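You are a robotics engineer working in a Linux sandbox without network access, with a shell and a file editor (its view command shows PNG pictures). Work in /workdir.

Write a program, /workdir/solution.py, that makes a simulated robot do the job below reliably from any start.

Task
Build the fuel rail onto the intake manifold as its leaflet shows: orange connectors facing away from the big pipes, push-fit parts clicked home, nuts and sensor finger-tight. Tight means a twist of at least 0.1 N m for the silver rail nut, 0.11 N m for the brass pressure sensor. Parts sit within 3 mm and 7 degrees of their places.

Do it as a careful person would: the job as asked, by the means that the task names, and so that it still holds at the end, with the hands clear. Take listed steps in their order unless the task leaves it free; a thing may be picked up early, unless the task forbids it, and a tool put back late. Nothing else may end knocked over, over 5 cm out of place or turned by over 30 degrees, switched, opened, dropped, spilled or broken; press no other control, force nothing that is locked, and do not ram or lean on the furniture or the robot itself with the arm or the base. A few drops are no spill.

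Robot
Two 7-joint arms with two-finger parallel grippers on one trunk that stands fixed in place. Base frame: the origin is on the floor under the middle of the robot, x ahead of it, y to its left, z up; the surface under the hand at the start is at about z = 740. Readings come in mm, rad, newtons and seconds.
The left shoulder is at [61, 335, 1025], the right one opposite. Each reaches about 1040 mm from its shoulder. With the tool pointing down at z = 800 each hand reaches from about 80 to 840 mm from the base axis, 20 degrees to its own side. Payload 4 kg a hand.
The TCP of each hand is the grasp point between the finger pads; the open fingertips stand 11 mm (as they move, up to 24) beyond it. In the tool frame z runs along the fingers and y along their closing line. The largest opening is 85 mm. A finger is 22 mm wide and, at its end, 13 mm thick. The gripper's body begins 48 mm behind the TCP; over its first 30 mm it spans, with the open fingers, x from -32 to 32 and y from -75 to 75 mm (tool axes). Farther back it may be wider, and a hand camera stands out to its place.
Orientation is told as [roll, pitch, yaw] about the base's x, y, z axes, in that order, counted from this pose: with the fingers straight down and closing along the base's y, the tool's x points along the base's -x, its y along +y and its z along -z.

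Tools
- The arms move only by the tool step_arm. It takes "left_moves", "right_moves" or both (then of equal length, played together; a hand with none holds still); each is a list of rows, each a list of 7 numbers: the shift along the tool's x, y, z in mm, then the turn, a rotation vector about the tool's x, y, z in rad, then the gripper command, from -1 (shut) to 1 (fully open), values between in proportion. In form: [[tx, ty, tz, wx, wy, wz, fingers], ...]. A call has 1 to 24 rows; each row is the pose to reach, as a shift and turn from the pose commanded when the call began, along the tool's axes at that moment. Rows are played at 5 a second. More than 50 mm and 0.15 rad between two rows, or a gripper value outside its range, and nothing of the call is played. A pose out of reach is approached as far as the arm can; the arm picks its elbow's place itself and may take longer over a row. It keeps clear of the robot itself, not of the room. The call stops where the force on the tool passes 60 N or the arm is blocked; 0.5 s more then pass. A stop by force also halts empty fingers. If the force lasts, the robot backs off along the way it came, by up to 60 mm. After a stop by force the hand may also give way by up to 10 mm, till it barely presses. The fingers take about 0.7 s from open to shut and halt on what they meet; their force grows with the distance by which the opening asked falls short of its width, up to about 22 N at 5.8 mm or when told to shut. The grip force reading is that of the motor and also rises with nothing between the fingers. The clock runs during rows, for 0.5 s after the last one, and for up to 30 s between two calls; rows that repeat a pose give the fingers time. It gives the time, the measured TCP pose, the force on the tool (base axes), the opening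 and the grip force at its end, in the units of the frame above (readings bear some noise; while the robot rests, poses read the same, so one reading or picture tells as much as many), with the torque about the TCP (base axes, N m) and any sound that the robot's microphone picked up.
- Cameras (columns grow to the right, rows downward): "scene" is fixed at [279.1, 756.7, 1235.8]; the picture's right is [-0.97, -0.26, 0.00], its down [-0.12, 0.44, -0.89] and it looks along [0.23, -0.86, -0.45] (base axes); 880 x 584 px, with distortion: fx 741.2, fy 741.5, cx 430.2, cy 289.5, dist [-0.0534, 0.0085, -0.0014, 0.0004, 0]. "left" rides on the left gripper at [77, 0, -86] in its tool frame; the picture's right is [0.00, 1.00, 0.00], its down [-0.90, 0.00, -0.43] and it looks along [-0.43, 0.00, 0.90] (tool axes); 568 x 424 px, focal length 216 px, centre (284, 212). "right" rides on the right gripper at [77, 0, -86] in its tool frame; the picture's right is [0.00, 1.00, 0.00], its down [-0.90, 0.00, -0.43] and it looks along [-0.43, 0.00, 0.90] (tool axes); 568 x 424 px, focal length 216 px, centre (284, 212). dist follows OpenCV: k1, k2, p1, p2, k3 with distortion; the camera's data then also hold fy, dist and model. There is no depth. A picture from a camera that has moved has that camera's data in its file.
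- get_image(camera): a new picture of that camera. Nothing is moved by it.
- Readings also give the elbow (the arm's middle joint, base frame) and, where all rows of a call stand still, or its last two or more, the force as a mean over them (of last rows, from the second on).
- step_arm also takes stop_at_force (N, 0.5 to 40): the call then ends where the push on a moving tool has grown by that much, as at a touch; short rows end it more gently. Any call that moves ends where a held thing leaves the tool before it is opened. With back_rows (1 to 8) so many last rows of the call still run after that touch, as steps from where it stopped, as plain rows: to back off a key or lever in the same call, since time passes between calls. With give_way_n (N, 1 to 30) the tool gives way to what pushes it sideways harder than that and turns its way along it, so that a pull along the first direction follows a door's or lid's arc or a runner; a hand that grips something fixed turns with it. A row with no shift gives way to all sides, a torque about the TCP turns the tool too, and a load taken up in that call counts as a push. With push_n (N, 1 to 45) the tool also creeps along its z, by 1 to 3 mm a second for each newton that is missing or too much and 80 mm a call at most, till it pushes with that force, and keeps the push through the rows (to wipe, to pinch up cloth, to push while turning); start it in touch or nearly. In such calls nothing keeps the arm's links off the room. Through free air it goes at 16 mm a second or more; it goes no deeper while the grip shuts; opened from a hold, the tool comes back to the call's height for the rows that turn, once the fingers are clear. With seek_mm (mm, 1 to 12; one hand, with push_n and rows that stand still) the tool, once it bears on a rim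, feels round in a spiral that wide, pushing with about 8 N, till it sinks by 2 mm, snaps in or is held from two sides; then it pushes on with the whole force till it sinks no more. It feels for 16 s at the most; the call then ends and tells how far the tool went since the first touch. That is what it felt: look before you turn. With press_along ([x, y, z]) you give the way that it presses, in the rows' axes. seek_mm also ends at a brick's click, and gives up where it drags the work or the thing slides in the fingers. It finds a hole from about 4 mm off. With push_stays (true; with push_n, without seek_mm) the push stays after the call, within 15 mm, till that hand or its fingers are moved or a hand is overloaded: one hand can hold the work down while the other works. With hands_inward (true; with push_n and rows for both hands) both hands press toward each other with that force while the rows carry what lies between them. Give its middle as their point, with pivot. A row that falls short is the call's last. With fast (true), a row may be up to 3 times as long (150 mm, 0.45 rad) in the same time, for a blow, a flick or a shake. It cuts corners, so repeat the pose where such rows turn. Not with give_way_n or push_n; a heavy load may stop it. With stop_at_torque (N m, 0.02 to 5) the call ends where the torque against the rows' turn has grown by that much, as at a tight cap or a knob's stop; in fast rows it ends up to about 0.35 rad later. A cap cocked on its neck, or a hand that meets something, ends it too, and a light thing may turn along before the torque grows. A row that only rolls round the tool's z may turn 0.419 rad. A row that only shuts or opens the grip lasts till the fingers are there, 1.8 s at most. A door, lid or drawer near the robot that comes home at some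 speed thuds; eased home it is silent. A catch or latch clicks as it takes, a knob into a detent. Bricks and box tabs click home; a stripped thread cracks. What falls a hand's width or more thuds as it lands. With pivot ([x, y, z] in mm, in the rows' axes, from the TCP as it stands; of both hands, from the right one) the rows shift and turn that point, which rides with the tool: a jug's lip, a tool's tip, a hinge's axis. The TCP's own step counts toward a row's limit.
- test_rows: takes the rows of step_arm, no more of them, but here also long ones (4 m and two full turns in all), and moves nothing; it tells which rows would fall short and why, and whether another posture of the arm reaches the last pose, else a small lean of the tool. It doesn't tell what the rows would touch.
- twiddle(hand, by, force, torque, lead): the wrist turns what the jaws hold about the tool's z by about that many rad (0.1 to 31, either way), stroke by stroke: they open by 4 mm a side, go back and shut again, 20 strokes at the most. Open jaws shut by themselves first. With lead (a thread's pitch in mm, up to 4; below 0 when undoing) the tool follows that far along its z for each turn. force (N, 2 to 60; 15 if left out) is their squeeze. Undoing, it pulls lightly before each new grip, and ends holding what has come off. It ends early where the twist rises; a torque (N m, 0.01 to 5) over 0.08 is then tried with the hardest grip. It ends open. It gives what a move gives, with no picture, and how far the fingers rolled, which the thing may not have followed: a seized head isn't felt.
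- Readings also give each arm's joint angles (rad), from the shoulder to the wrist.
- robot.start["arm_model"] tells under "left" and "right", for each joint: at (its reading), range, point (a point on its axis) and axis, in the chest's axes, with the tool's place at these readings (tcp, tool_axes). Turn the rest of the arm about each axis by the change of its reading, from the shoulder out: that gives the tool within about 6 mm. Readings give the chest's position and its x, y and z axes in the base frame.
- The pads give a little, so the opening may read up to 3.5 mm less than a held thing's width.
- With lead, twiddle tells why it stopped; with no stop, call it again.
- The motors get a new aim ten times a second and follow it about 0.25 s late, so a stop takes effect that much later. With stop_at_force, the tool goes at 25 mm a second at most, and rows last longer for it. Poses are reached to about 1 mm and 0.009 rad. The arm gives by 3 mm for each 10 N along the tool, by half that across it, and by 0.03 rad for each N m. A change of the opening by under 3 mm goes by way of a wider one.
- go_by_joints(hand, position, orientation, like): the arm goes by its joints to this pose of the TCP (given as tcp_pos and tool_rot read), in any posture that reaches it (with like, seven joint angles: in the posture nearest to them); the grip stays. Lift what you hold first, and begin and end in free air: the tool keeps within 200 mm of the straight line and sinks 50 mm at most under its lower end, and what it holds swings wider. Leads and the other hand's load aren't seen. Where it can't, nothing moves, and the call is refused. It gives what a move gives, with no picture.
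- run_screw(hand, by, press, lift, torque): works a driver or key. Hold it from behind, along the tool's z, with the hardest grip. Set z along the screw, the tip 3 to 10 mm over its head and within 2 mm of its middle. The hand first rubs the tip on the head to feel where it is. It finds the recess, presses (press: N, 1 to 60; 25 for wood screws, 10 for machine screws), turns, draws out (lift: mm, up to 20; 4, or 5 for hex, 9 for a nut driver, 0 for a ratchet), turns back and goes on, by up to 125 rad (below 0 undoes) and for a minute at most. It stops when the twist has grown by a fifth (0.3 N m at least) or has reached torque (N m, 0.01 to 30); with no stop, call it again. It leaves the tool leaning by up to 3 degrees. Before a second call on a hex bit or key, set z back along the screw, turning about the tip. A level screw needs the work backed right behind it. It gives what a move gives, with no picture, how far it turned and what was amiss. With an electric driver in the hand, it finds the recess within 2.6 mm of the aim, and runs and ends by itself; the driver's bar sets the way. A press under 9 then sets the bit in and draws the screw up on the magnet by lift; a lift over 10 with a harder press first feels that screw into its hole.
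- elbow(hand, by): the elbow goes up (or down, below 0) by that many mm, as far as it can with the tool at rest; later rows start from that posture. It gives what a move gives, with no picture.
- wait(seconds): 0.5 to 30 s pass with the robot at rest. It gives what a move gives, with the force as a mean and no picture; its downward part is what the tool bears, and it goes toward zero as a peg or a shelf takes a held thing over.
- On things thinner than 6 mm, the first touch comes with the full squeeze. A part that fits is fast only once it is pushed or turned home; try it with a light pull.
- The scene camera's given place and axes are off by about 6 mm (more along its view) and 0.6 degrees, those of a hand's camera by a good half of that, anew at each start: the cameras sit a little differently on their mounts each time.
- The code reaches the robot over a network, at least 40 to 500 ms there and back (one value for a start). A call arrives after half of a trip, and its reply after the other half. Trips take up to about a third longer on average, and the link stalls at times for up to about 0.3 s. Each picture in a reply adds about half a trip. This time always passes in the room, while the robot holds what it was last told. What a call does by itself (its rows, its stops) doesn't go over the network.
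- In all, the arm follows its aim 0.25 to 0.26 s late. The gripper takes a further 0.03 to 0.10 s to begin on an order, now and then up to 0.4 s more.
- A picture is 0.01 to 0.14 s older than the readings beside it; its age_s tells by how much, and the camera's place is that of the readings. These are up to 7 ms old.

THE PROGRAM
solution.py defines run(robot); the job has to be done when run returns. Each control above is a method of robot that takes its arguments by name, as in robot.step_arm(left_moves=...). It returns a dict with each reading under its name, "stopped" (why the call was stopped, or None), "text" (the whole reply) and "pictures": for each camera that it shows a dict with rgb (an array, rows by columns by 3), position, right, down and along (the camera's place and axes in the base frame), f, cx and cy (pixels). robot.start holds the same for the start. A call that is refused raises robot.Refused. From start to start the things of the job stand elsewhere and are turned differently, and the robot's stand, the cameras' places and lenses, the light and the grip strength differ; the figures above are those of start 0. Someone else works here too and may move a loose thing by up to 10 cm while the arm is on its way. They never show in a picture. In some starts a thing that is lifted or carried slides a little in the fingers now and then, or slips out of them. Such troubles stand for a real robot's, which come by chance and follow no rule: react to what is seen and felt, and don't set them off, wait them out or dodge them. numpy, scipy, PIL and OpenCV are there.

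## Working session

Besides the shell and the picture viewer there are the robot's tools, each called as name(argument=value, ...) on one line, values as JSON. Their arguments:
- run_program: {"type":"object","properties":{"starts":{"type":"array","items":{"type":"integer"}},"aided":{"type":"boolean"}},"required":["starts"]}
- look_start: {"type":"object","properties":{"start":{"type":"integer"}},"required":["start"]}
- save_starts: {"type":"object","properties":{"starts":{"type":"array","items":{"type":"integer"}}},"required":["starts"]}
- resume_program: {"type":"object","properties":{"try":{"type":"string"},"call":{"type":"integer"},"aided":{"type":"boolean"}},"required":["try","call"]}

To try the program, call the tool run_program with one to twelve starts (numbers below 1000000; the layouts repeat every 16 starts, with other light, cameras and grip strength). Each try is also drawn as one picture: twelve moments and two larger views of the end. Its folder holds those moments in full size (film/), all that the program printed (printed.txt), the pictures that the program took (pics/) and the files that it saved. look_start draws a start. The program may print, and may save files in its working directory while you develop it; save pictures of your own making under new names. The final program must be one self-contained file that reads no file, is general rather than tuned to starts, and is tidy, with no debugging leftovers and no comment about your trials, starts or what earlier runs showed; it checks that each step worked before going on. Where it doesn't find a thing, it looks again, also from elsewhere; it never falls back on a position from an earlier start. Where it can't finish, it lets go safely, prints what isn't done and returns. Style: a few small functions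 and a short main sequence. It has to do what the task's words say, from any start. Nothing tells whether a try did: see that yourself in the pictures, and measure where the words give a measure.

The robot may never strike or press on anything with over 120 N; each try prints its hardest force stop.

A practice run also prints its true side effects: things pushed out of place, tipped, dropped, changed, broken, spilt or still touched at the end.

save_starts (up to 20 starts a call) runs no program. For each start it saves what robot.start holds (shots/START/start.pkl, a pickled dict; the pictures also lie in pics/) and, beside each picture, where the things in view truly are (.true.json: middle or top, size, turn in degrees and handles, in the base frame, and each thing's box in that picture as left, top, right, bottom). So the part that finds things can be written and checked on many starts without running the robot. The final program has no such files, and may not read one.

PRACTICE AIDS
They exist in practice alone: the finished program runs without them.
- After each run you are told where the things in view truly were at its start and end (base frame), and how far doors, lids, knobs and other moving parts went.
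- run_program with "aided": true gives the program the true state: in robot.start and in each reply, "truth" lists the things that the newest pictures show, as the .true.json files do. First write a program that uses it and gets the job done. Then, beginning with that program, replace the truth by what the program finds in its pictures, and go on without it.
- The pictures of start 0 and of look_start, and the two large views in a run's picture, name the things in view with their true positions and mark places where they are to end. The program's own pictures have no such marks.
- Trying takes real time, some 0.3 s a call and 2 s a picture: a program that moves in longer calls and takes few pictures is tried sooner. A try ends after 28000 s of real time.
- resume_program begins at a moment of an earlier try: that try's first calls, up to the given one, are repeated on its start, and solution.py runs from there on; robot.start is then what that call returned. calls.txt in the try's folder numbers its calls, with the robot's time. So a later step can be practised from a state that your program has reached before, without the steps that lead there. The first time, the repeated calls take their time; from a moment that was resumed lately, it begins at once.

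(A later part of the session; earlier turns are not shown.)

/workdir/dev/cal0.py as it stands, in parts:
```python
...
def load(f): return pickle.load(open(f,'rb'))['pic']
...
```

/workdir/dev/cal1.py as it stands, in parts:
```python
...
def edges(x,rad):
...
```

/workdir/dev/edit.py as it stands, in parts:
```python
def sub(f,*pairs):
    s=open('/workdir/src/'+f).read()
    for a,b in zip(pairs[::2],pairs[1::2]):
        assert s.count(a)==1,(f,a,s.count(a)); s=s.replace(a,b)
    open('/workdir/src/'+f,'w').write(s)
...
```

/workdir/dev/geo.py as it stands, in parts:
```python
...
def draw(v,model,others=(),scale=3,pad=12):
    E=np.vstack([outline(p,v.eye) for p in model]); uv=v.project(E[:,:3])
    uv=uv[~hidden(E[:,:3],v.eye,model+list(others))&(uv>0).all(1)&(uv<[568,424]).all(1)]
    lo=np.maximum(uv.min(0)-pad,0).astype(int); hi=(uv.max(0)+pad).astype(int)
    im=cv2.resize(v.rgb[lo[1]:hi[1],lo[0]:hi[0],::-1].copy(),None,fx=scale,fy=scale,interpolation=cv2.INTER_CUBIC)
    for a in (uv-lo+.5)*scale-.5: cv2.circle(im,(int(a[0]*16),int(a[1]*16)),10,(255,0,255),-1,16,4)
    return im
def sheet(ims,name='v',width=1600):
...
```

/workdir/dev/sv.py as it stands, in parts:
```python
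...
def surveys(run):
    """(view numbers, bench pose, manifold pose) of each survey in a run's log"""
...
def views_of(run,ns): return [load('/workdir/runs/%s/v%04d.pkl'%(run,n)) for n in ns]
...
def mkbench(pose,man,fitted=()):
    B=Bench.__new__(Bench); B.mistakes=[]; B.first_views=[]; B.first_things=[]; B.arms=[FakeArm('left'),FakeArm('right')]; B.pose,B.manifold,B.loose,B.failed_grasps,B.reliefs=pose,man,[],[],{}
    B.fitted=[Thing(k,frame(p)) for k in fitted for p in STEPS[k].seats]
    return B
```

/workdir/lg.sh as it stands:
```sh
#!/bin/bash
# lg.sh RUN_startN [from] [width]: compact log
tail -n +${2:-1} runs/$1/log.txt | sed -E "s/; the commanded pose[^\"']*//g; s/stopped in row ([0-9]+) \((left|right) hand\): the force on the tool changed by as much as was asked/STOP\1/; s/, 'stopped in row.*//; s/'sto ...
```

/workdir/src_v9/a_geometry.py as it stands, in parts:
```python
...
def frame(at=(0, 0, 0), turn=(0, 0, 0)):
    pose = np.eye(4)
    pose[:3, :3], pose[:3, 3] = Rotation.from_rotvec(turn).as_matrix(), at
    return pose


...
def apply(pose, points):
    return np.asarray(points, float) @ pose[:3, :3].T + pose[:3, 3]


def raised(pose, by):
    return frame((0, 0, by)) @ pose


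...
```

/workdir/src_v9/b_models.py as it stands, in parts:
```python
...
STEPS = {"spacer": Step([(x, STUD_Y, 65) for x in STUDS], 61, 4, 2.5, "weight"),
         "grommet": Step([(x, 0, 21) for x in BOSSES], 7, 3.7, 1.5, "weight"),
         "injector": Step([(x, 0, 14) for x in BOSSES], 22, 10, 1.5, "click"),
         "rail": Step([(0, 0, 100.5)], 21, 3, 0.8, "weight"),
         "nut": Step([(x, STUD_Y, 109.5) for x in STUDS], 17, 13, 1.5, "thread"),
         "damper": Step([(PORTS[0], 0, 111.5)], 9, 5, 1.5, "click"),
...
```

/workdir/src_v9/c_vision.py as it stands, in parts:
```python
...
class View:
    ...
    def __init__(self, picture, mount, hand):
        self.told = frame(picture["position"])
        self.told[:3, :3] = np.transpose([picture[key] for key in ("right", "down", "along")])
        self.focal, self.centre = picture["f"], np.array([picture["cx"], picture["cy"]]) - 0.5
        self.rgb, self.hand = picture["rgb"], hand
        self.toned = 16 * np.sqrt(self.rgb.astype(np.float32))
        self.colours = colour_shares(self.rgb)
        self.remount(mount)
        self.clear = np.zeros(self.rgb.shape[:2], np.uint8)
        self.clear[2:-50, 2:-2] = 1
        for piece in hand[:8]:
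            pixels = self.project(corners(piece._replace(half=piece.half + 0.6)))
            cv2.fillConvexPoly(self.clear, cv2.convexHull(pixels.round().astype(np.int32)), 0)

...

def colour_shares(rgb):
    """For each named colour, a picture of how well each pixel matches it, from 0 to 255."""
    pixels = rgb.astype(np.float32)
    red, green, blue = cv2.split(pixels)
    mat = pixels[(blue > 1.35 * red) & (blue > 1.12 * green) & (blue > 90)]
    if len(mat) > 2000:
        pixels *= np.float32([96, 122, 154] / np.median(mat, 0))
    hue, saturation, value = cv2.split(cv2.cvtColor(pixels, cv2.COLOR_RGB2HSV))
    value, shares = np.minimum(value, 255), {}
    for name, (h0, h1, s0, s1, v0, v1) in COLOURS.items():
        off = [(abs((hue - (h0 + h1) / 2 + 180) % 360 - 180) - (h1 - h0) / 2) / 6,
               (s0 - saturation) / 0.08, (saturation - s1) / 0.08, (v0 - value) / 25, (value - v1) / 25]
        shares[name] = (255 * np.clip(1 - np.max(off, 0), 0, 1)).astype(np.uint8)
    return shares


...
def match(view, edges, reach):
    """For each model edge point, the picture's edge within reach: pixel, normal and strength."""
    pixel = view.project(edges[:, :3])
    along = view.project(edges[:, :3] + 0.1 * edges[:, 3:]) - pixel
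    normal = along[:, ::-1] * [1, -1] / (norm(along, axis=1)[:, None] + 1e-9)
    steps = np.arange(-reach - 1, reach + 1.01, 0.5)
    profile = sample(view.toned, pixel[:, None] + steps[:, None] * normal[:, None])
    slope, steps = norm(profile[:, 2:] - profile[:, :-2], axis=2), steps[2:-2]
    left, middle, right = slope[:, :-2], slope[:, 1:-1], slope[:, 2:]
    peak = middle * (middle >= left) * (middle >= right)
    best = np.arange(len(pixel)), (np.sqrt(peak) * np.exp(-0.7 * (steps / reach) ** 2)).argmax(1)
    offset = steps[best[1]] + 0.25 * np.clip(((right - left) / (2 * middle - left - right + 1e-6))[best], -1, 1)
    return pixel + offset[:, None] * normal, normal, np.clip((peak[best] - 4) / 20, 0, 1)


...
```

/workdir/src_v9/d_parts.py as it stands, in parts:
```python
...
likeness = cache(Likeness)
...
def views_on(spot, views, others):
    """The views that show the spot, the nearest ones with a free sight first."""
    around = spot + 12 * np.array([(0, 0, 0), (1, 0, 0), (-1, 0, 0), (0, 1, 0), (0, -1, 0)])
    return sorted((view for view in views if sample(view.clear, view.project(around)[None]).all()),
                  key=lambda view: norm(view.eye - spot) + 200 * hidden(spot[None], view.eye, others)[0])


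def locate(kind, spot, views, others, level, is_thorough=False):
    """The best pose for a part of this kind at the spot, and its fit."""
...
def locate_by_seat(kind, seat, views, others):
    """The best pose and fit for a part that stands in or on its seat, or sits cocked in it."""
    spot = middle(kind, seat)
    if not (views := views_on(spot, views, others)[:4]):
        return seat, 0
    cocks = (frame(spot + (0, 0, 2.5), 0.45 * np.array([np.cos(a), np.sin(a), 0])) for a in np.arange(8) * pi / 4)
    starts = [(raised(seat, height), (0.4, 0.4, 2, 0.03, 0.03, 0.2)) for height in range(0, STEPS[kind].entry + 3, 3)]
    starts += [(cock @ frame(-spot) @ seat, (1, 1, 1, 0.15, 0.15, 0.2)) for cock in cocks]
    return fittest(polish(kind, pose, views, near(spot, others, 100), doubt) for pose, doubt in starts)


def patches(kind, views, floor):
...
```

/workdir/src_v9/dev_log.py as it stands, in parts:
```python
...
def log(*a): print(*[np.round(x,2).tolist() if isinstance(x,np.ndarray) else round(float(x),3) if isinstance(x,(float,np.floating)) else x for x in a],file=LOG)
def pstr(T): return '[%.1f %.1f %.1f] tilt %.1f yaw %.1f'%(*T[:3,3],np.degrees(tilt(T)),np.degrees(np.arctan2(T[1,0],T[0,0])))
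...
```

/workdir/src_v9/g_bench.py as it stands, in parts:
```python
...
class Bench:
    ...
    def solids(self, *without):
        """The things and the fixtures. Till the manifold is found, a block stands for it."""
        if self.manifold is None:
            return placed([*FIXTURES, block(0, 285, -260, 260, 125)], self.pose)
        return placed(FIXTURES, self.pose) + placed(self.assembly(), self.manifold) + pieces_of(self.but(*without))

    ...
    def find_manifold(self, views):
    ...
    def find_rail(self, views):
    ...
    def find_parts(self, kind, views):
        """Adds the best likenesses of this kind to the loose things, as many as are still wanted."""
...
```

```bash
cd /workdir && grep -n "nut" runs/030_start84/log.txt | grep -v "candidate nut.* 0\.2" | cut -c1-150; n=$(grep -n "did not shut" runs/030_start84/log.txt | cut -d: -f1); ./lg.sh 030_start84 $((n-9)) | head -10; n=$(grep -n "did not shut" runs/030_start80/log.txt | cut -d: -f1); ./lg.sh 030_start80 $((n-9)) | head -10;  n=$(grep -n "did not shut" runs/030_start95/log.txt | cut -d: -f1); ./lg.sh 030_start95 $((n-9)) | head -10
```

```text
93:  candidate nut [-33.9 -187.9 0.3] tilt 0.0 yaw 154.4 0.789
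94:  candidate nut [189.8 270.9 8.7] tilt 97.4 yaw -80.5 0.3
95:  candidate nut [194.7 -159.5 3.9] tilt 0.0 yaw -91.0 0.309
98:  candidate nut [187.3 155.2 8.6] tilt 97.4 yaw -81.0 0.305
100:  found nut 0.789
117:   nut [451.0 -88.4 740.5] tilt 0.0 yaw 154.4
611:EXAMINE nut [451.0 -88.4 740.5] tilt 0.0 yaw 154.4 -> [451.2 -88.2 740.2] tilt 0.0 yaw 154.5 0.618
612:TAKE nut left 15 lean 0.007 0.101 T 0.0 [604.3 180.3 849.3] tilt 0.1 yaw 178.6
640:CHECK nut 1 [0.0 0.1 -0.9] tilt 0.3 yaw 0.0 0.388 0
641:TROUBLE no nut is in sight
680:  candidate nut [219.1 -65.7 -0.0] tilt 0.0 yaw 179.9 0.725
681:  found nut 0.825
687:   nut [704.0 33.9 740.2] tilt 0.0 yaw 179.9
694:EXAMINE nut [704.0 33.9 740.2] tilt 0.0 yaw 179.9 -> [703.9 33.9 740.6] tilt 0.0 yaw 180.0 0.682
695:TAKE nut left 15 lean 3.82 3.692 T 0.4 [599.5 -12.0 849.1] tilt 0.1 yaw 118.6
702:TROUBLE the fingers did not shut on the nut
741:  candidate nut [274.5 15.3 -0.2] tilt 0.0 yaw 93.8 0.642
742:  found nut 0.742
748:   nut [759.5 114.9 740.0] tilt 0.0 yaw 93.8
756:EXAMINE nut [759.5 114.9 740.0] tilt 0.0 yaw 93.8 -> [759.7 115.1 740.2] tilt 0.0 yaw 83.5 0.606
757:TAKE nut left 15 lean 26.046 26.036 T 0.4 [599.2 -12.1 848.9] tilt 0.1 yaw -31.4
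788:CHECK nut 1 [0.0 -0.1 -0.8] tilt 0.4 yaw 0.1 0.407 0
 #489 look r
EXAMINE nut [704.0 33.9 740.2] tilt 0.0 yaw 179.9 -> [703.9 33.9 740.6] tilt 0.0 yaw 180.0 0.682
TAKE nut left 15 lean 3.82 3.692 T 0.4 [599.5 -12.0 849.1] tilt 0.1 yaw 118.6
 #490 l 1089.8 [378.4 490.0 1060.7] h0.00 w 23.3 
 #491 r 1094.4 [379.2 -489.2 1059.8] h-0.00 w 85.1 Mz -0.04 
 #492 l 1098.7 [704.3 33.8 814.3] h0.61 l-0.05,-0.04 w 23.3 
 #493 l 1100.8 [703.4 34.3 777.8] h0.61 l-0.05,-0.04 w 23.3 
 #494 l 1102.2 [703.4 34.3 770.6] h0.61 l-0.05,-0.04 w 23.3 Mz -0.03 
 #495 l 1103.4 [703.3 34.4 770.6] h0.61 l-0.06,-0.04 w 0.0 
TROUBLE the fingers did not shut on the nut
 #203 r 467.8 [336.6 6.7 820.6] h1.57 w 26.7 
 #204 look r
EXAMINE injector [336.8 -60.2 748.3] tilt 90.0 yaw 90.0 -> [338.0 -60.4 748.4] tilt 90.1 yaw -6.8 0.559
TAKE injector right 17 lean 30.058 60.0 T 0.0 [434.9 177.4 756.8] tilt 0.0 yaw 90.0
 #205 r 471.7 [336.8 6.7 820.3] h1.57 w 25.7 
 #206 r 474.3 [337.7 -25.7 812.4] h1.57 l-0.00,0.52 w 25.7 
 #207 r 476.9 [338.4 -25.9 775.0] h1.57 l-0.00,0.52 w 25.7 
 #208 r 478.8 [337.8 -26.7 767.3] h1.57 l-0.00,0.52 w 25.7 Mz 0.03 
 #209 r 480.5 [337.9 -26.5 767.6] h1.57 l-0.00,0.52 w 0.0 
TROUBLE the fingers did not shut on the injector
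 #201 look r
 #202 r 479.4 [349.7 221.9 822.0] h1.11 w 26.5 
 #203 look r
EXAMINE grommet [338.1 193.4 739.7] tilt 0.0 yaw -132.4 -> [337.8 193.4 739.9] tilt 0.0 yaw -132.3 0.769
TAKE grommet right 18 lean 0.046 0.108 T 0.0 [527.2 -173.8 760.2] tilt 0.1 yaw -177.3
 #204 r 481.7 [335.8 193.7 819.6] h1.03 w 26.5 
 #205 r 484.2 [339.2 193.3 778.4] h1.02 w 26.5 
 #206 r 485.7 [338.1 194.4 771.9] h1.02 w 26.5 
 #207 r 486.9 [338.1 194.4 771.9] h1.02 w 0.0 
TROUBLE the fingers did not shut on the grommet
```

```bash
cd /workdir && for r in 026_start59 028_start75; do grep -h "found nut\|EXAMINE nut" runs/$r/log.txt | cut -c1-130 | head -8; done; echo; grep -h "EXAMINE nut" runs/0{26,27,28,30}*/log.txt | awk '{print $NF}' | sort -n | head -12 | tr '\n' ' '; cat > /tmp/t.py <<'E'
exec(open('/workdir/dev/sv.py').read())
ims=[]
for run in ('030_start91','028_start75'):
    ns,bench,man=surveys(run)[0]; vs=views_of(run,ns); spot=apply(bench,(-44.3,-229.3,5)); B=mkbench(bench,man)
    vv=views_on(spot,vs,B.solids())[:4]
    pose,fit=B.locate('nut',spot,vs,B.solids()); print(run,pstr(inv(bench)@pose),fit,likeness('nut')(pose[None],vv), [round(likeness('nut')(pose[None],[v])[0],2) for v in vv])
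    for v in vv: ims.append(draw(v,[],6,(spot,28)))
sheet(ims,4)
E
python3 /tmp/t.py
```

```text
  found nut 0.789
  found nut 0.574
EXAMINE nut [391.2 -128.4 739.5] tilt 0.0 yaw -147.8 -> [391.3 -128.8 740.1] tilt 0.0 yaw 0.0 0.537
EXAMINE nut [350.8 -104.5 740.1] tilt 0.0 yaw -154.9 -> [350.8 -104.9 740.4] tilt 0.0 yaw -154.8 0.614
  found nut 0.664
  found nut 0.641
EXAMINE nut [390.4 -129.2 739.7] tilt 0.0 yaw 0.0 -> [391.3 -129.2 739.6] tilt 0.0 yaw 0.0 0.526
EXAMINE nut [350.2 -105.3 739.9] tilt 0.0 yaw -114.9 -> [350.7 -105.7 740.0] tilt 0.0 yaw -114.8 0.658

0.419 0.511 0.514 0.516 0.526 0.529 0.535 0.537 0.537 0.539 0.546 0.558 030_start91 [-44.2 -228.9 -0.1] tilt 0.0 yaw -0.1 0.35884062817938894 [0.5354512] [np.float64(0.51), np.float64(0.61), np.float64(0.5), np.float64(0.53)]
028_start75 [-44.1 -228.8 -0.0] tilt 0.0 yaw 0.0 0.6005509266622506 [0.50160935] [np.float64(0.47), np.float64(0.47), np.float64(0.56), np.float64(0.5)]
```

View /workdir/pics/s.png

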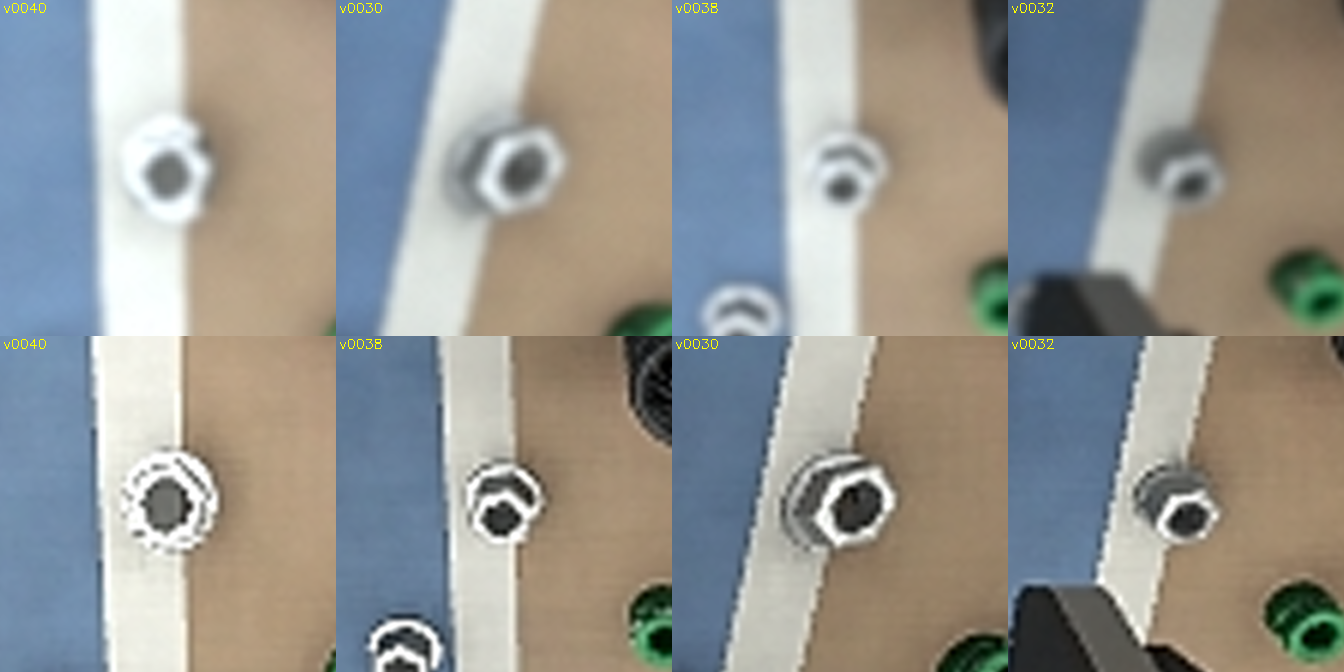

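```bash
cd /workdir && cat > dev/sharp.py <<'E'
exec(open('/workdir/dev/sv.py').read())
def sharp(rgb):
    g=(16*np.sqrt(rgb.astype(np.float32))).mean(2)
    def top(im): return np.percentile(np.hypot(*np.gradient(im)),99)
    noise=np.median(abs(g-cv2.GaussianBlur(g,(0,0),1.5)))
    return top(g)/top(cv2.GaussianBlur(g,(0,0),2)),top(g),noise
rows=[]
for d in sorted(glob.glob('/workdir/runs/0[23][0-9]_start*')):
    run=d.split('/')[-1]
    if run[:3] not in('026','027','028','030'): continue
    ag=[float(l.split()[-1]) for l in open(d+'/log.txt') if l.startswith('CALIB')]
    ns=surveys(run)[0][0]; S={'left':[],'right':[]}
    for n in ns:
        p=pickle.load(open(d+'/v%04d.pkl'%n,'rb')); S[p['side']].append(sharp(p['pic']['rgb']))
    for side,a in zip(S,(ag[0],ag[-1])): m=np.array(S[side]); rows.append((m[:,0].mean(),m[:,0].std(),m[:,1].mean(),m[:,2].mean(),a,run,side,len(ag)))
rows.sort()
for r in rows[:22]+rows[22::8]: print('%.2f +-%.2f top %.0f noise %.2f agree %.2f'%r[:5],*r[5:])
print(len(rows))
E
python3 dev/sharp.py
```

```text
1.92 +-0.03 top 31 noise 0.73 agree 0.70 027_start53 right 2
1.93 +-0.03 top 32 noise 0.72 agree 0.69 026_start57 right 2
1.94 +-0.04 top 32 noise 0.77 agree 0.71 030_start91 right 2
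2.00 +-0.04 top 33 noise 0.72 agree 0.79 027_start62 left 2
2.01 +-0.05 top 32 noise 0.73 agree 0.74 030_start83 left 2
2.04 +-0.06 top 33 noise 0.67 agree 0.87 028_start88 left 2
2.06 +-0.02 top 34 noise 0.69 agree 0.90 028_start81 left 2
2.10 +-0.04 top 34 noise 0.72 agree 0.88 030_start69 left 2
2.11 +-0.03 top 34 noise 0.69 agree 0.86 027_start61 left 2
2.17 +-0.06 top 37 noise 0.79 agree 0.89 030_start83 right 2
2.17 +-0.04 top 37 noise 0.77 agree 0.95 026_start60 right 2
2.20 +-0.03 top 36 noise 0.77 agree 0.92 027_start66 right 2
2.21 +-0.04 top 39 noise 0.71 agree 0.96 028_start92 left 2
2.22 +-0.07 top 37 noise 0.68 agree 0.97 027_start63 left 2
2.24 +-0.06 top 37 noise 0.69 agree 0.97 026_start54 left 2
2.24 +-0.08 top 37 noise 0.75 agree 0.95 030_start69 right 2
2.24 +-0.04 top 38 noise 0.80 agree 0.97 027_start62 right 2
2.27 +-0.09 top 38 noise 0.80 agree 0.97 030_start80 right 2
2.29 +-0.06 top 38 noise 0.77 agree 0.97 027_start76 right 2
2.30 +-0.06 top 40 noise 0.77 agree 0.96 027_start63 right 2
2.32 +-0.03 top 39 noise 0.79 agree 0.99 028_start81 right 2
2.32 +-0.08 top 38 noise 0.78 agree 0.99 028_start79 right 2
2.33 +-0.05 top 39 noise 0.73 agree 0.97 030_start95 left 2
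2.42 +-0.08 top 41 noise 0.80 agree 1.00 026_start48 right 2
2.56 +-0.09 top 46 noise 0.79 agree 0.97 030_start87 left 2
2.66 +-0.10 top 46 noise 0.78 agree 1.00 030_start80 left 2
2.71 +-0.06 top 46 noise 0.80 agree 1.00 027_start61 right 2
2.78 +-0.15 top 49 noise 0.77 agree 1.00 026_start58 left 2
2.85 +-0.05 top 50 noise 0.85 agree 1.00 026_start50 right 2
3.00 +-0.11 top 52 noise 0.87 agree 0.98 027_start70 right 2
3.29 +-0.08 top 60 noise 0.90 agree 1.00 027_start51 right 2
92
```

```bash
cd /workdir && python3 - <<'E'
exec(open('dev/edit.py').read())
sub('c_vision.py','''        self.colours = colour_shares(self.rgb)
''','''        self.colours, self.gain = colour_shares(self.rgb), blur_gain(self.toned.mean(2))
''','''def colour_shares(rgb):
''','''def blur_gain(grey):
    """By how much a soft lens has flattened the picture's edges."""
    fine, coarse = (np.percentile(np.hypot(*np.gradient(g)), 99) for g in (grey, cv2.GaussianBlur(grey, (0, 0), 2)))
    return np.clip(2.55 * coarse / (fine + 1e-6), 1, 1.4) ** 2


def colour_shares(rgb):
''','np.clip((peak[best] - 4) / 20, 0, 1)','np.clip((view.gain * peak[best] - 4) / 20, 0, 1)')

sub('d_parts.py','''or sits cocked in it."""''','''or, if a grommet, sits cocked in it."""''',
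'''    cocks = (frame(spot + (0, 0, 2.5), 0.45 * np.array([np.cos(a), np.sin(a), 0])) for a in np.arange(8) * pi / 4)
    starts = [(raised(seat, height), (0.4, 0.4, 2, 0.03, 0.03, 0.2)) for height in range(0, STEPS[kind].entry + 3, 3)]
    starts += [(cock @ frame(-spot) @ seat, (1, 1, 1, 0.15, 0.15, 0.2)) for cock in cocks]
''','''    starts = [(raised(seat, height), (0.4, 0.4, 2, 0.03, 0.03, 0.2)) for height in range(0, STEPS[kind].entry + 3, 3)]
    for angle in np.arange(8 * (kind == "grommet")) * pi / 4:
        cock = frame(spot + (0, 0, 2.5), 0.45 * np.array([np.cos(angle), np.sin(angle), 0]))
        starts.append((cock @ frame(-spot) @ seat, (1, 1, 1, 0.15, 0.15, 0.2)))
''')
E
cat > dev/f6.py <<'E'
# f6.py run... : first survey offline with and without the blur gain
exec(open('/workdir/dev/sv.py').read())
L=[]
def log(*a): L.append(a)
for run in sys.argv[1:]:
    ns,bench,man=surveys(run)[0]; vs=views_of(run,ns); gains=[v.gain for v in vs]; print(run,np.round(gains,2))
    for use in (0,1):
        for v,g in zip(vs,gains): v.gain=g if use else 1
        B=mkbench(bench,None); L.clear(); B.find_manifold(vs); B.find_rail(vs)
        for kind in ("injector", "damper", "sensor", "spacer", "cap", "grommet", "nut"): B.find_parts(kind,vs)
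        fnd=[(a[1],a[2]) for a in L if a[0]=='  found']; rest={}
        for a in L:
            if a[0]=='  candidate' and (a[1],a[3]) not in fnd: rest[a[1][:3]]=max(rest.get(a[1][:3],0),round(float(a[3]),2))
        print('  ',len(B.loose),'man %.2f'%L[0][1],' '.join('%s%.2f'%(k[0],f) for k,f in fnd),'| rest',rest,flush=True)
E
(python3 dev/f6.py 030_start91 027_start53 027_start62 > /tmp/o1 2>&1 & python3 dev/f6.py 026_start57 030_start83 030_start69 > /tmp/o2 2>&1; wait; cat /tmp/o1 /tmp/o2)
```

```text
030_start91 [1.63 1.79 1.74 1.65 1.7  1.85 1.15 1.09 1.02 1.04 1.11 1.17]
   16 man 0.68 i0.64 i0.60 i0.54 i0.32 d0.58 s0.31 s0.43 s0.41 c0.75 c0.70 g0.71 g0.70 g0.66 g0.59 n0.61 | rest {'inj': 0.64, 'sen': 0.31, 'spa': 0.39, 'nut': 0.39}
   17 man 0.71 i0.65 i0.62 i0.59 i0.34 d0.64 s0.33 s0.46 s0.44 c0.74 c0.72 g0.70 g0.70 g0.68 g0.61 n0.66 n0.47 | rest {'inj': 0.65, 'sen': 0.33, 'nut': 0.3}
027_start53 [1.68 1.79 1.8  1.71 1.76 1.81 1.   1.   1.   1.   1.   1.  ]
   17 man 0.70 i0.67 i0.67 i0.67 i0.57 d0.55 s0.30 s0.61 s0.34 c0.72 c0.68 g0.83 g0.71 g0.67 g0.56 n0.71 n0.54 | rest {'sen': 0.27, 'spa': 0.34}
   17 man 0.72 i0.68 i0.67 i0.67 i0.62 d0.58 s0.33 s0.61 s0.36 c0.74 c0.72 g0.83 g0.69 g0.68 g0.56 n0.74 n0.61 | rest {'sen': 0.31, 'spa': 0.36}
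027_start62 [1.29 1.3  1.26 1.25 1.28 1.38 1.57 1.56 1.62 1.69 1.62 1.74]
   17 man 0.64 i0.57 i0.57 i0.52 i0.45 d0.56 s0.35 s0.52 s0.40 c0.71 c0.66 g0.74 g0.70 g0.65 g0.60 n0.82 n0.64 | rest {'sen': 0.34, 'spa': 0.4}
   17 man 0.68 i0.62 i0.61 i0.55 i0.51 d0.62 s0.38 s0.55 s0.44 c0.73 c0.67 g0.74 g0.71 g0.65 g0.61 n0.82 n0.67 | rest {'sen': 0.37}
026_start57 [1.79 1.73 1.74 1.64 1.75 1.83 1.   1.   1.   1.   1.   1.01]
   17 man 0.63 i0.72 i0.58 i0.55 i0.42 d0.36 s0.48 s0.77 s0.46 c0.70 c0.65 g0.85 g0.81 g0.77 g0.62 n0.67 n0.61 | rest {'inj': 0.54}
   17 man 0.66 i0.73 i0.59 i0.55 i0.46 d0.48 s0.52 s0.75 s0.55 c0.70 c0.70 g0.85 g0.81 g0.76 g0.65 n0.72 n0.65 | rest {}
030_start83 [1.42 1.43 1.3  1.3  1.36 1.53 1.57 1.61 1.53 1.56 1.64 1.8 ]
   17 man 0.60 i0.62 i0.51 i0.50 i0.47 d0.66 s0.45 s0.45 s0.42 c0.82 c0.73 g0.61 g0.56 g0.53 g0.50 n0.67 n0.41 | rest {'sen': 0.39, 'nut': 0.27}
   17 man 0.64 i0.66 i0.55 i0.55 i0.52 d0.69 s0.48 s0.50 s0.46 c0.83 c0.71 g0.63 g0.61 g0.53 g0.52 n0.69 n0.47 | rest {'gro': 0.28, 'nut': 0.28}
030_start69 [1.38 1.26 1.25 1.2  1.24 1.48 1.47 1.47 1.42 1.4  1.49 1.59]
   17 man 0.71 i0.60 i0.55 i0.51 i0.49 d0.58 s0.38 s0.55 s0.50 c0.67 c0.60 g0.64 g0.63 g0.60 g0.59 n0.65 n0.64 | rest {'sen': 0.37}
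   17 man 0.74 i0.63 i0.58 i0.55 i0.54 d0.63 s0.39 s0.57 s0.56 c0.69 c0.65 g0.68 g0.62 g0.60 g0.59 n0.69 n0.66 | rest {'sen': 0.38}
```

```bash
cd /workdir && ls && wc -l src/*.py && cat mk.sh final.sh && cat src/h_job.py
```

```text
dev
dump.py
final.sh
lg.sh
mk.sh
mon.txt
pics
runs
shots
show.py
sm.sh
solution.py
src
src_v1
src_v2
src_v3
src_v4
src_v5
src_v5a
src_v6
src_v7
src_v8
src_v9
src_v9a
src_v9b
start0
  206 src/a_geometry.py
  125 src/b_models.py
  178 src/c_vision.py
  195 src/d_parts.py
   14 src/dev_log.py
  178 src/e_arm.py
  146 src/f_plan.py
  326 src/g_bench.py
  394 src/h_job.py
 1762 total
#!/bin/bash
# mk.sh extra.py... : dev build of solution.py
cat src/[a-y]_*.py src/dev_log.py "$@" > solution.py; python3 -m py_compile solution.py && rm -rf __pycache__
#!/bin/bash
# final.sh: the program without my logging
cat src/[a-y]_*.py | grep -v '#DEV' > ${1:-solution.py}; python3 -m py_compile ${1:-solution.py} && rm -rf __pycache__ /tmp/__pycache__
# ---------------------------------------------------------------- routes

def rail_places(bench, thing, roll):
    """Free places along the bench for the rail at this roll, the nearest first. A toppled one may turn round,
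    and may be stood on the rack, where the hand can lean farther."""
    yaws = np.copysign(pi / 2, thing.pose[1, 0]) * np.array([1, -1][:1 + is_toppled(thing)])
    turns, solids = frames("ZX", [(yaw, roll) for yaw in yaws]), bench.obstacles(thing)
    height = 6 * (roll > 1) - apply(turns[0], body("rail"))[:, 2].min()
    poses = [frame(spot) @ turn for spot in product((-60, 230, 242), range(-60, 61, 30), [height]) for turn in turns]
    if is_toppled(thing) and 0 <= roll < 1:
        poses += [frame((-6 * turn[0, 1], 45, RACK_TOP + 3 + height)) @ turn for turn in turns]
    poses = sorted(bench.pose @ poses, key=lambda pose: apart(pose, thing.pose))
    return [pose for pose in poses if clearance(apply(pose, body("rail")), solids) > 2.5]


def free_places(bench, solids):
    """Three roomy places in front of the rack."""
    spots, places = apply(bench.pose, list(product((-85, -65), range(-190, 220, 20), [5]))), []
    merit = distances(spots, solids).min(0).clip(None, 60) - abs(spots[:, 1]) / 20
    for _ in range(3):
        places.append(spots[merit.argmax(), :2])
        merit[norm(spots[:, :2] - places[-1], axis=1) < 90] = -np.inf
    return places


def stopovers(bench, thing):
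    """Groups of poses for putting a thing down on the way: upright ones first, then lying ones."""
    kind, solids = thing.kind, bench.obstacles(thing)
    if kind == "rail":
        return [[pose] for pose in rail_places(bench, thing, 0)]
    places, rolls = free_places(bench, solids), (0, pi) if kind == "injector" else TURNS
    groups = [[(*place, yaw, 0, 0) for yaw in TURNS] for place in places if kind != "injector"]
    groups += [[(*place, yaw, RESTS[kind][-1], roll) for roll in rolls]
               for place in places for yaw in pi / 4 * np.array([2, 6, 3, 5])]
    groups = [resting(kind, np.array(group), bench.level) for group in groups]
    groups = [group for group in groups if clearance(apply(group[0], body(kind)), solids) > 8]
    holes = [bench.pose @ frame((0, y, RACK_TOP - 10)) for y in RACK_HOLES if kind == "injector"]
    rack = [hole @ turn for hole in holes if clearance(apply(hole, (0, 0, 55)), solids) > 15 for turn in SPUN[::2]]
    return [rack] + groups if rack else groups


def effort(moves):
    return sum(move.tightness + 0.3 for move in moves) if moves else np.inf


def is_roomy(moves):
    return moves and max(move.tightness for move in moves) < 0.5


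def chain(planner, thing, terms, stages, limit):
    """The moves of least effort, if it is below the limit, that take a thing through the stages, each of
    which is a choice of groups of poses."""
    best, (groups, *later) = [], stages
    if thing.kind in KEYED and not later:
        terms = terms[terms[:, 0] == 0]
    for goals in groups:
        if is_roomy(best) or limit < 0.3 * len(stages):
            break
        if move := planner.move(thing, terms, goals):
            there = Thing(thing.kind, move.goal)
            rest = later and chain(planner, there, even_terms(there), later, limit - effort([move]))
            if len(rest) == len(later) and effort([move, *rest]) < limit:
                best, limit = [move, *rest], effort([move, *rest]) - 0.15
    return best


def route(bench, thing):
    """The moves that bring a thing to a seat with the least effort, or none."""
    if is_toppled(thing):
        return righting(bench, thing)
    turns = SPUN[:1] if thing.kind in KEYED else SPUN
    seats = [[bench.manifold @ seat @ turn for seat in bench.missing(thing.kind) for turn in turns]]
    planner, stops, best = Planner(bench, bench.obstacles(thing)), stopovers(bench, thing), []
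    lying = [group for group in stops if tilt(group[0]) > 0.1]
    for terms in planner.options(thing):
        for stages in ([seats], [stops, seats], [lying, stops, seats]):
            best = chain(planner, thing, terms, stages, effort(best) - 0.15) or best
            if is_roomy(best):
                return best
    return best


def righting(bench, thing):
    """The moves that bring a toppled rail nearer to upright, if need be by way of a roomier place; or none."""
    planner = Planner(bench, bench.obstacles(thing))
    rolls = RIGHTING_ROLLS if tilt(thing.pose) > 1.75 else RIGHTING_ROLLS[:2]
    better = [places for roll in rolls if (places := rail_places(bench, thing, roll))]
    roomier = [[pose] for roll in TOPPLED_ROLLS for pose in rail_places(bench, thing, roll)]
    plans = (chain(planner, thing, terms, stages, np.inf)
             for terms in planner.options(thing) for stages in ([better], [roomier, better]))
    return next(filter(None, plans), [])


def salvage(bench, thing):
    """A move that takes a part to a free place just as it lies, or None."""
    solids, lowest = bench.obstacles(thing), apply(thing.pose, body(thing.kind))[:, 2].min()
    attitude = frame(-np.r_[middle(*thing)[:2], lowest - bench.level]) @ thing.pose
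    goals = [frame((*place, 0)) @ turn @ attitude for place in free_places(bench, solids) for turn in SPUN[::4]]
    goals = [goal for goal in goals if clearance(apply(goal, body(thing.kind)), solids) > 8]
    return Planner(bench, solids).move_by(thing, *rough_grasps(thing), goals) if goals else None


def aside(bench, thing):
    """A move that takes a thing to a stopover, or None."""
    planner = Planner(bench, bench.obstacles(thing))
    groups = [group for group in stopovers(bench, thing) if apart(group[0], thing.pose) > 50]
    moves = (planner.move(thing, terms, group) for terms in planner.options(thing) for group in groups)
    return next(filter(None, moves), None)


def difficulty(bench, thing, solids):
    planner = Planner(bench, solids)
    return planner.difficulty(thing, next(planner.options(thing)))


def blockers(bench, thing):
    """The loose parts without which the thing would be much easier to take, the nearest first."""
    def gap(other):
        return distances(apply(thing.pose, body(thing.kind)), pieces_of([other])).min()

    close = sorted((other for other in bench.but(thing) if other.kind in PARTS and gap(other) < 60), key=gap)
    aim = difficulty(bench, thing, bench.obstacles(thing)) - 0.7
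    if not close or difficulty(bench, thing, bench.obstacles(thing, *close)) > aim:
        return []
    return [other for other in close if difficulty(bench, thing, bench.obstacles(thing, other)) < aim] or close


# ---------------------------------------------------------------- handling

# Rounds of small sideways offsets at which a thing is tried in its hole.
NUDGES = [[(0, 0)] * 2 + [(r * np.cos(a), r * np.sin(a)) for a in np.arange(count) * 2 * pi / count + r]
          for r, count in ((0.9, 4), (1.7, 7), (2.6, 9))]


def take(bench, thing, move):
    """Picks the thing up; returns its pose in the tool's frame."""
    arm, at = move.arm, thing.pose @ move.hold
    log("TAKE", thing.kind, arm.side, move.width, "lean", np.degrees(pi - tilt(at)), np.degrees(pi - tilt(move.goal @ move.hold)), "T", move.tightness, pstr(move.goal))  #DEV
    bench.set_fingers(arm, min(move.width + SPARE, 85))
    bench.travel(arm, raised(before(at), 20))
    arm.go(before(at), before(at, 8), step=5, stop_at_force=4)
    if arm.feel(at, 4, 2) > 2.5:
        raise Trouble(f"the fingers met something beside the {thing.kind}")
    arm.grip(0)
    if not move.width - 5 < arm.width < move.width + 2.5:
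        raise Trouble(f"the fingers did not shut on the {thing.kind}")
    held = inv(move.hold)
    held[[0, 2], 3] += (inv(arm.pose) @ at)[[0, 2], 3]
    if arm.feel(raised(arm.aim, 30), 15) < -8:
        raise Trouble(f"the {thing.kind} is stuck")
    bench.loose = bench.but(thing)
    return held


def draw_in(bench, arm, load):
    """Brings a load from near the front edge in over the bench, before it is carried far or high."""
    inner = bench.pose[0, 3] - 40
    if (offset := inner - apply(arm.aim, load)[:, 0].mean()) > 20:
        upright = tool(arm.aim[:3, 3] + (offset, 0, 0), heading(arm.aim))
        bench.travel(arm, arm.vantage(upright, bench.relief(), load), load)


def carry(bench, arm, kind, held, pose):
    """Brings the held thing to the pose and looks at it; returns how it sits in the fingers by then."""
    width = arm.width
    bench.travel(arm, pose @ inv(held), apply(held, body(kind)))
    if arm.width < max(width - 5, 4):
        raise Trouble(f"the {kind} slipped out")
    view = arm.look()
    about = frame(apply(arm.pose, (0, 0, 18)), rotvec(arm.pose))
    doubt = np.array([1, 1, 1, 0.03, 0.02, 0.02] if kind == "rail" else [0.5, 0.1, 4, 0.005, 0.08, 0.005])
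    seen, agreement = refine(MODELS[kind], arm.pose @ held, [view], doubt, about, view.hand[:8], (6, 4, 2, 1.5))
    change = inv(about) @ seen @ inv(arm.pose @ held) @ about
    log("  inhand", change[:3, 3], np.degrees(rotvec(change)), agreement)  #DEV
    is_in_full_view = kind in KEYED and held[2, 2] < -0.9
    has_slid = norm(change[:3, 3]) > 2 or norm(rotvec(change)) > 0.08
    return inv(arm.pose) @ seen if (is_in_full_view or has_slid) and agreement > 0.35 else held, view


def enter(bench, arm, kind, held, pose, entry, inside, pace=1.5):
    """Brings the held thing to `entry` above the pose and lowers it, pecking round until it gets below
    `inside`. Returns the tool's pose for where it went in."""
    is_seat = bench.is_by_seat(Thing(kind, pose))
    for nudges in NUDGES:
        held, view = carry(bench, arm, kind, held, raised(pose, entry + 8))
        if is_seat:
            seat = inv(bench.manifold) @ pose
            bench.follow_manifold([view], view.hand[:8] + placed(MODELS[kind], arm.pose @ held))
            pose = bench.manifold @ seat
        height = entry
        for nudge in nudges:
            goal = frame((*nudge, 0)) @ pose @ inv(held)
            arm.go(raised(goal, height + 2))
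            height = arm.feel(raised(goal, -1), 3, pace) - 1
            log("  peck", np.array(nudge), height, (arm.pose @ held - pose)[:2, 3])  #DEV
            if height < inside:
                return goal
            arm.go(raised(arm.aim, 3))
    raise Trouble(f"the {kind} found no way in")


def let_go(arm, width):
    arm.grip(min(width + SPARE, 85))
    arm.feel(arm.aim @ BACK, 10)


def put_down(bench, kind, held, move):
    """Puts the held thing down; an injector in the rack then drops to the bottom of its hole."""
    entry = Relief(bench.obstacles(), bench.level, [1]).lack(apply(move.goal, body(kind))).max(initial=2)
    enter(bench, move.arm, kind, held, move.goal, entry, 6)
    let_go(move.arm, move.width)
    thing = Thing(kind, move.goal.copy())
    if kind == "injector" and tilt(thing.pose) < 0.1 and not bench.is_by_seat(thing):
        thing.pose[2, 3] = bench.level + RACK_TOP - 22
    bench.loose.append(thing)


def press(bench, thing, forces):
    """Pushes on a seated part with the shut fingertips, with each force in turn till something snaps in.
    An injector under the rail is pushed by its connector, towards its foot."""
    spots = [frame((0, 0, body(thing.kind)[:, 2].max()))]
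    if thing.kind == "injector" and not bench.missing("rail"):
        spots = [frame((0, -19, 58), (lean, 0, 0)) @ frame((0, -out, 0)) for lean in (0.4, 0.25) for out in (4, 7)]
    ends = np.vstack([thing.pose @ spot @ SPUN[::2] @ frame((0, 0, fingertip(0)), (pi, 0, 0)) for spot in spots])
    costs = np.array([arm.strain(ends) + 0.1 * arm.is_parked() + np.arange(len(ends)) / 60 for arm in bench.arms])
    planner, snaps = Planner(bench, bench.obstacles()), bench.count("snap")
    best, _ = cheapest(costs.ravel(), lambda k: planner.tightness(ends[k % len(ends)] @ frame((0, 0, -6)), 0))
    log("PRESS", thing.kind, pstr(thing.pose), best, _)  #DEV
    if best is not None:
        arm, end = bench.arms[best // len(ends)], ends[best % len(ends)]
        bench.set_fingers(arm, 0)
        bench.travel(arm, end @ frame((0, 0, -20)))
        arm.feel(end @ frame((0, 0, -4)), 3)
        for force in forces:
            if bench.count("snap") == snaps:
                arm.feel(end @ frame((0, 0, 15)), force, 1)
                log("  press", force, arm.pose[2, 3] - end[2, 3], bench.unclicked())  #DEV
        arm.go(end @ frame((0, 0, -20)))


def secure(bench):
    """Presses the push-fit parts, gently at first, till those that have popped out have snapped in again."""
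    for force, (kind, seat) in product((6, 9, 12, 12), bench.fitted):
        if STEPS[kind].fastening == "click" and bench.unclicked() > 0:
            press(bench, Thing(kind, bench.manifold @ seat), [force])


def screw(arm, kind, pose, height):
    """Turns the part, which stands this high over its seat, by its flats; tells whether it came tight."""
    spot, width, depth, _ = GRIPS[kind][0]
    at = tool(apply(pose @ spot, (0, 0, fingertip(width) - depth)), arm.bearing(arm.pose))
    arm.grip(width + SPARE)
    if tilt(arm.pose) < pi - 0.1:
        arm.go(raised(arm.aim, 25), raised(at, height + 25))
    for stint in range(4):
        arm.feel(raised(at, max(height - stint * 4 * PITCH, 3)), 5)
        if arm.twiddle(4 * 2 * pi):
            log("  tight at", arm.pose[2, 3] - at[2, 3])  #DEV
            return True
    return False


def install(bench, kind, held, move):
    """Fits the held thing to its seat and checks that it is there and fast."""
    arm, (_, *way_in, fastening), seat = move.arm, STEPS[kind], inv(bench.manifold) @ move.goal
    snaps = bench.count("snap")
    goal = enter(bench, arm, kind, held, move.goal, *way_in)
    is_fast = fastening != "thread" or screw(arm, kind, bench.manifold @ seat, arm.pose[2, 3] - goal[2, 3])
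    for force in (8, 12):
        if fastening == "click" and bench.count("snap") == snaps:
            arm.feel(raised(goal, -6), force, 1.5)
            log("  push", arm.pose[2, 3] - goal[2, 3])  #DEV
    let_go(arm, move.width)
    if fastening == "click" and bench.count("snap") == snaps:
        bench.loose.append(Thing(kind, bench.manifold @ seat))
        press(bench, bench.loose[-1], (18, 28, 40))
        bench.loose.pop()
        is_fast = bench.count("snap") > snaps
    if not (bench.inspect(arm, kind, seat) and is_fast):
        raise Trouble(f"the {kind} is not home")
    bench.loose.pop()
    bench.fitted.append(Thing(kind, seat))


def transfer(bench, thing, move, finish):
    """Takes a thing and finishes the move with it. If that fails, the thing is put back and the grasp is marked."""
    bench.failed_grasps.append(thing.pose @ move.hold)
    held = take(bench, thing, move)
    try:
        draw_in(bench, move.arm, apply(held, body(thing.kind)))
        finish(bench, thing.kind, held, move)
    except Trouble:
        if move.arm.is_holding():
            move.arm.feel(raised(move.arm.aim, 30), 25)
            put_down(bench, thing.kind, held, move._replace(goal=thing.pose))
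        raise
    bench.failed_grasps = []


def set_aside(bench, thing):
    """Moves a thing to a stopover; tells whether there was a way."""
    move = aside(bench, thing)
    if move:
        thing = bench.examine(thing, move.arm, heading(thing.pose @ move.hold))
        move = aside(bench, thing)
    if move:
        log("ASIDE", thing.kind)  #DEV
        transfer(bench, thing, move, put_down)
    return bool(move)


# ---------------------------------------------------------------- the job

def make_room(bench):
    """Sets aside a part that would be hard to get at when its turn comes; tells whether there was one."""
    built = []
    for kind, step in STEPS.items():
        built += pieces_of((kind, bench.manifold @ frame(place)) for place in step.seats)
        for thing in bench.loose:
            if thing.kind == kind != "rail" and near(middle(*thing), built, 130):
                later = difficulty(bench, thing, bench.obstacles(*bench.loose) + built)
                if later > 0.9 and later > difficulty(bench, thing, bench.obstacles(thing)) + 0.6:
                    return set_aside(bench, thing)
    return False


def advance(bench, kind):
    """Makes the next move towards fitting a part of this kind; tells whether any is still missing."""
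    things = [thing for thing in reversed(bench.loose) if thing.kind == kind]
    if not things:
        raise Trouble(f"no {kind} is in sight")
    plans = ((thing, route(bench, thing)) for thing in sorted(things, key=lambda thing: tilt(thing.pose) > 0.3))
    thing, moves = next((plan for plan in plans if plan[1]), (things[0], None))
    arm = moves[0].arm if moves else bench.arms[int(thing.pose[1, 3] < 0)]
    thing = bench.examine(thing, arm, heading(thing.pose @ moves[0].hold) if moves else 0)
    moves = route(bench, thing)
    if (not moves or moves[0].tightness > 0.5) and any(set_aside(bench, other) for other in blockers(bench, thing)):
        return True
    move = moves[0] if moves else kind in PARTS and (aside(bench, thing) or salvage(bench, thing))
    if not move:
        raise Trouble(f"there is no way to move the {kind}")
    transfer(bench, thing, move, install if bench.is_by_seat(Thing(kind, move.goal)) else put_down)
    if is_toppled(Thing(kind, move.goal)):
        bench.survey()
    return bool(bench.missing(kind))


def free_hands(bench):
    """Lowers what a hand still holds till it touches, lets go and draws back."""
    for arm in bench.arms:
        if arm.is_holding():
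            arm.go(raised(arm.aim, bench.level - arm.pose[2, 3]), step=5, stop_at_force=3)
        if not arm.is_parked():
            arm.grip(min(arm.width + SPARE, 85))
            arm.go(arm.aim @ BACK, step=5, stop_at_force=10)


def repeat(bench, step, *arguments):
    """Repeats a step while it has more to do, looking the bench over again after each setback."""
    setbacks, is_in_doubt = 0, False
    for _ in range(40):
        try:
            if is_in_doubt:
                free_hands(bench)
                bench.survey(25 * (-1) ** setbacks)
            is_in_doubt = False
            if not step(bench, *arguments):
                return
        except Trouble as trouble:
            setbacks, is_in_doubt = setbacks + 1, True
            log("TROUBLE", trouble)  #DEV
            if setbacks > 7:
                raise
    raise Trouble("the work made no headway")


def run(robot):
    bench = Bench(robot)
    try:
        bench.calibrate()
        repeat(bench, Bench.survey)
        repeat(bench, make_room)
        for kind in STEPS:
            repeat(bench, advance, kind)
            repeat(bench, secure)
        if bench.unclicked() > 0:
            print("Not done: a push-fit part has popped out and was not heard to click home again.")
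    except Trouble as trouble:
        print(f"Stopped: {trouble}. Not fitted:", ", ".join(kind for kind in STEPS for _ in bench.missing(kind)))
        with suppress(Trouble):
            free_hands(bench)
    for arm in bench.arms:
        with suppress(Trouble):
            bench.travel(arm, arm.home)
```

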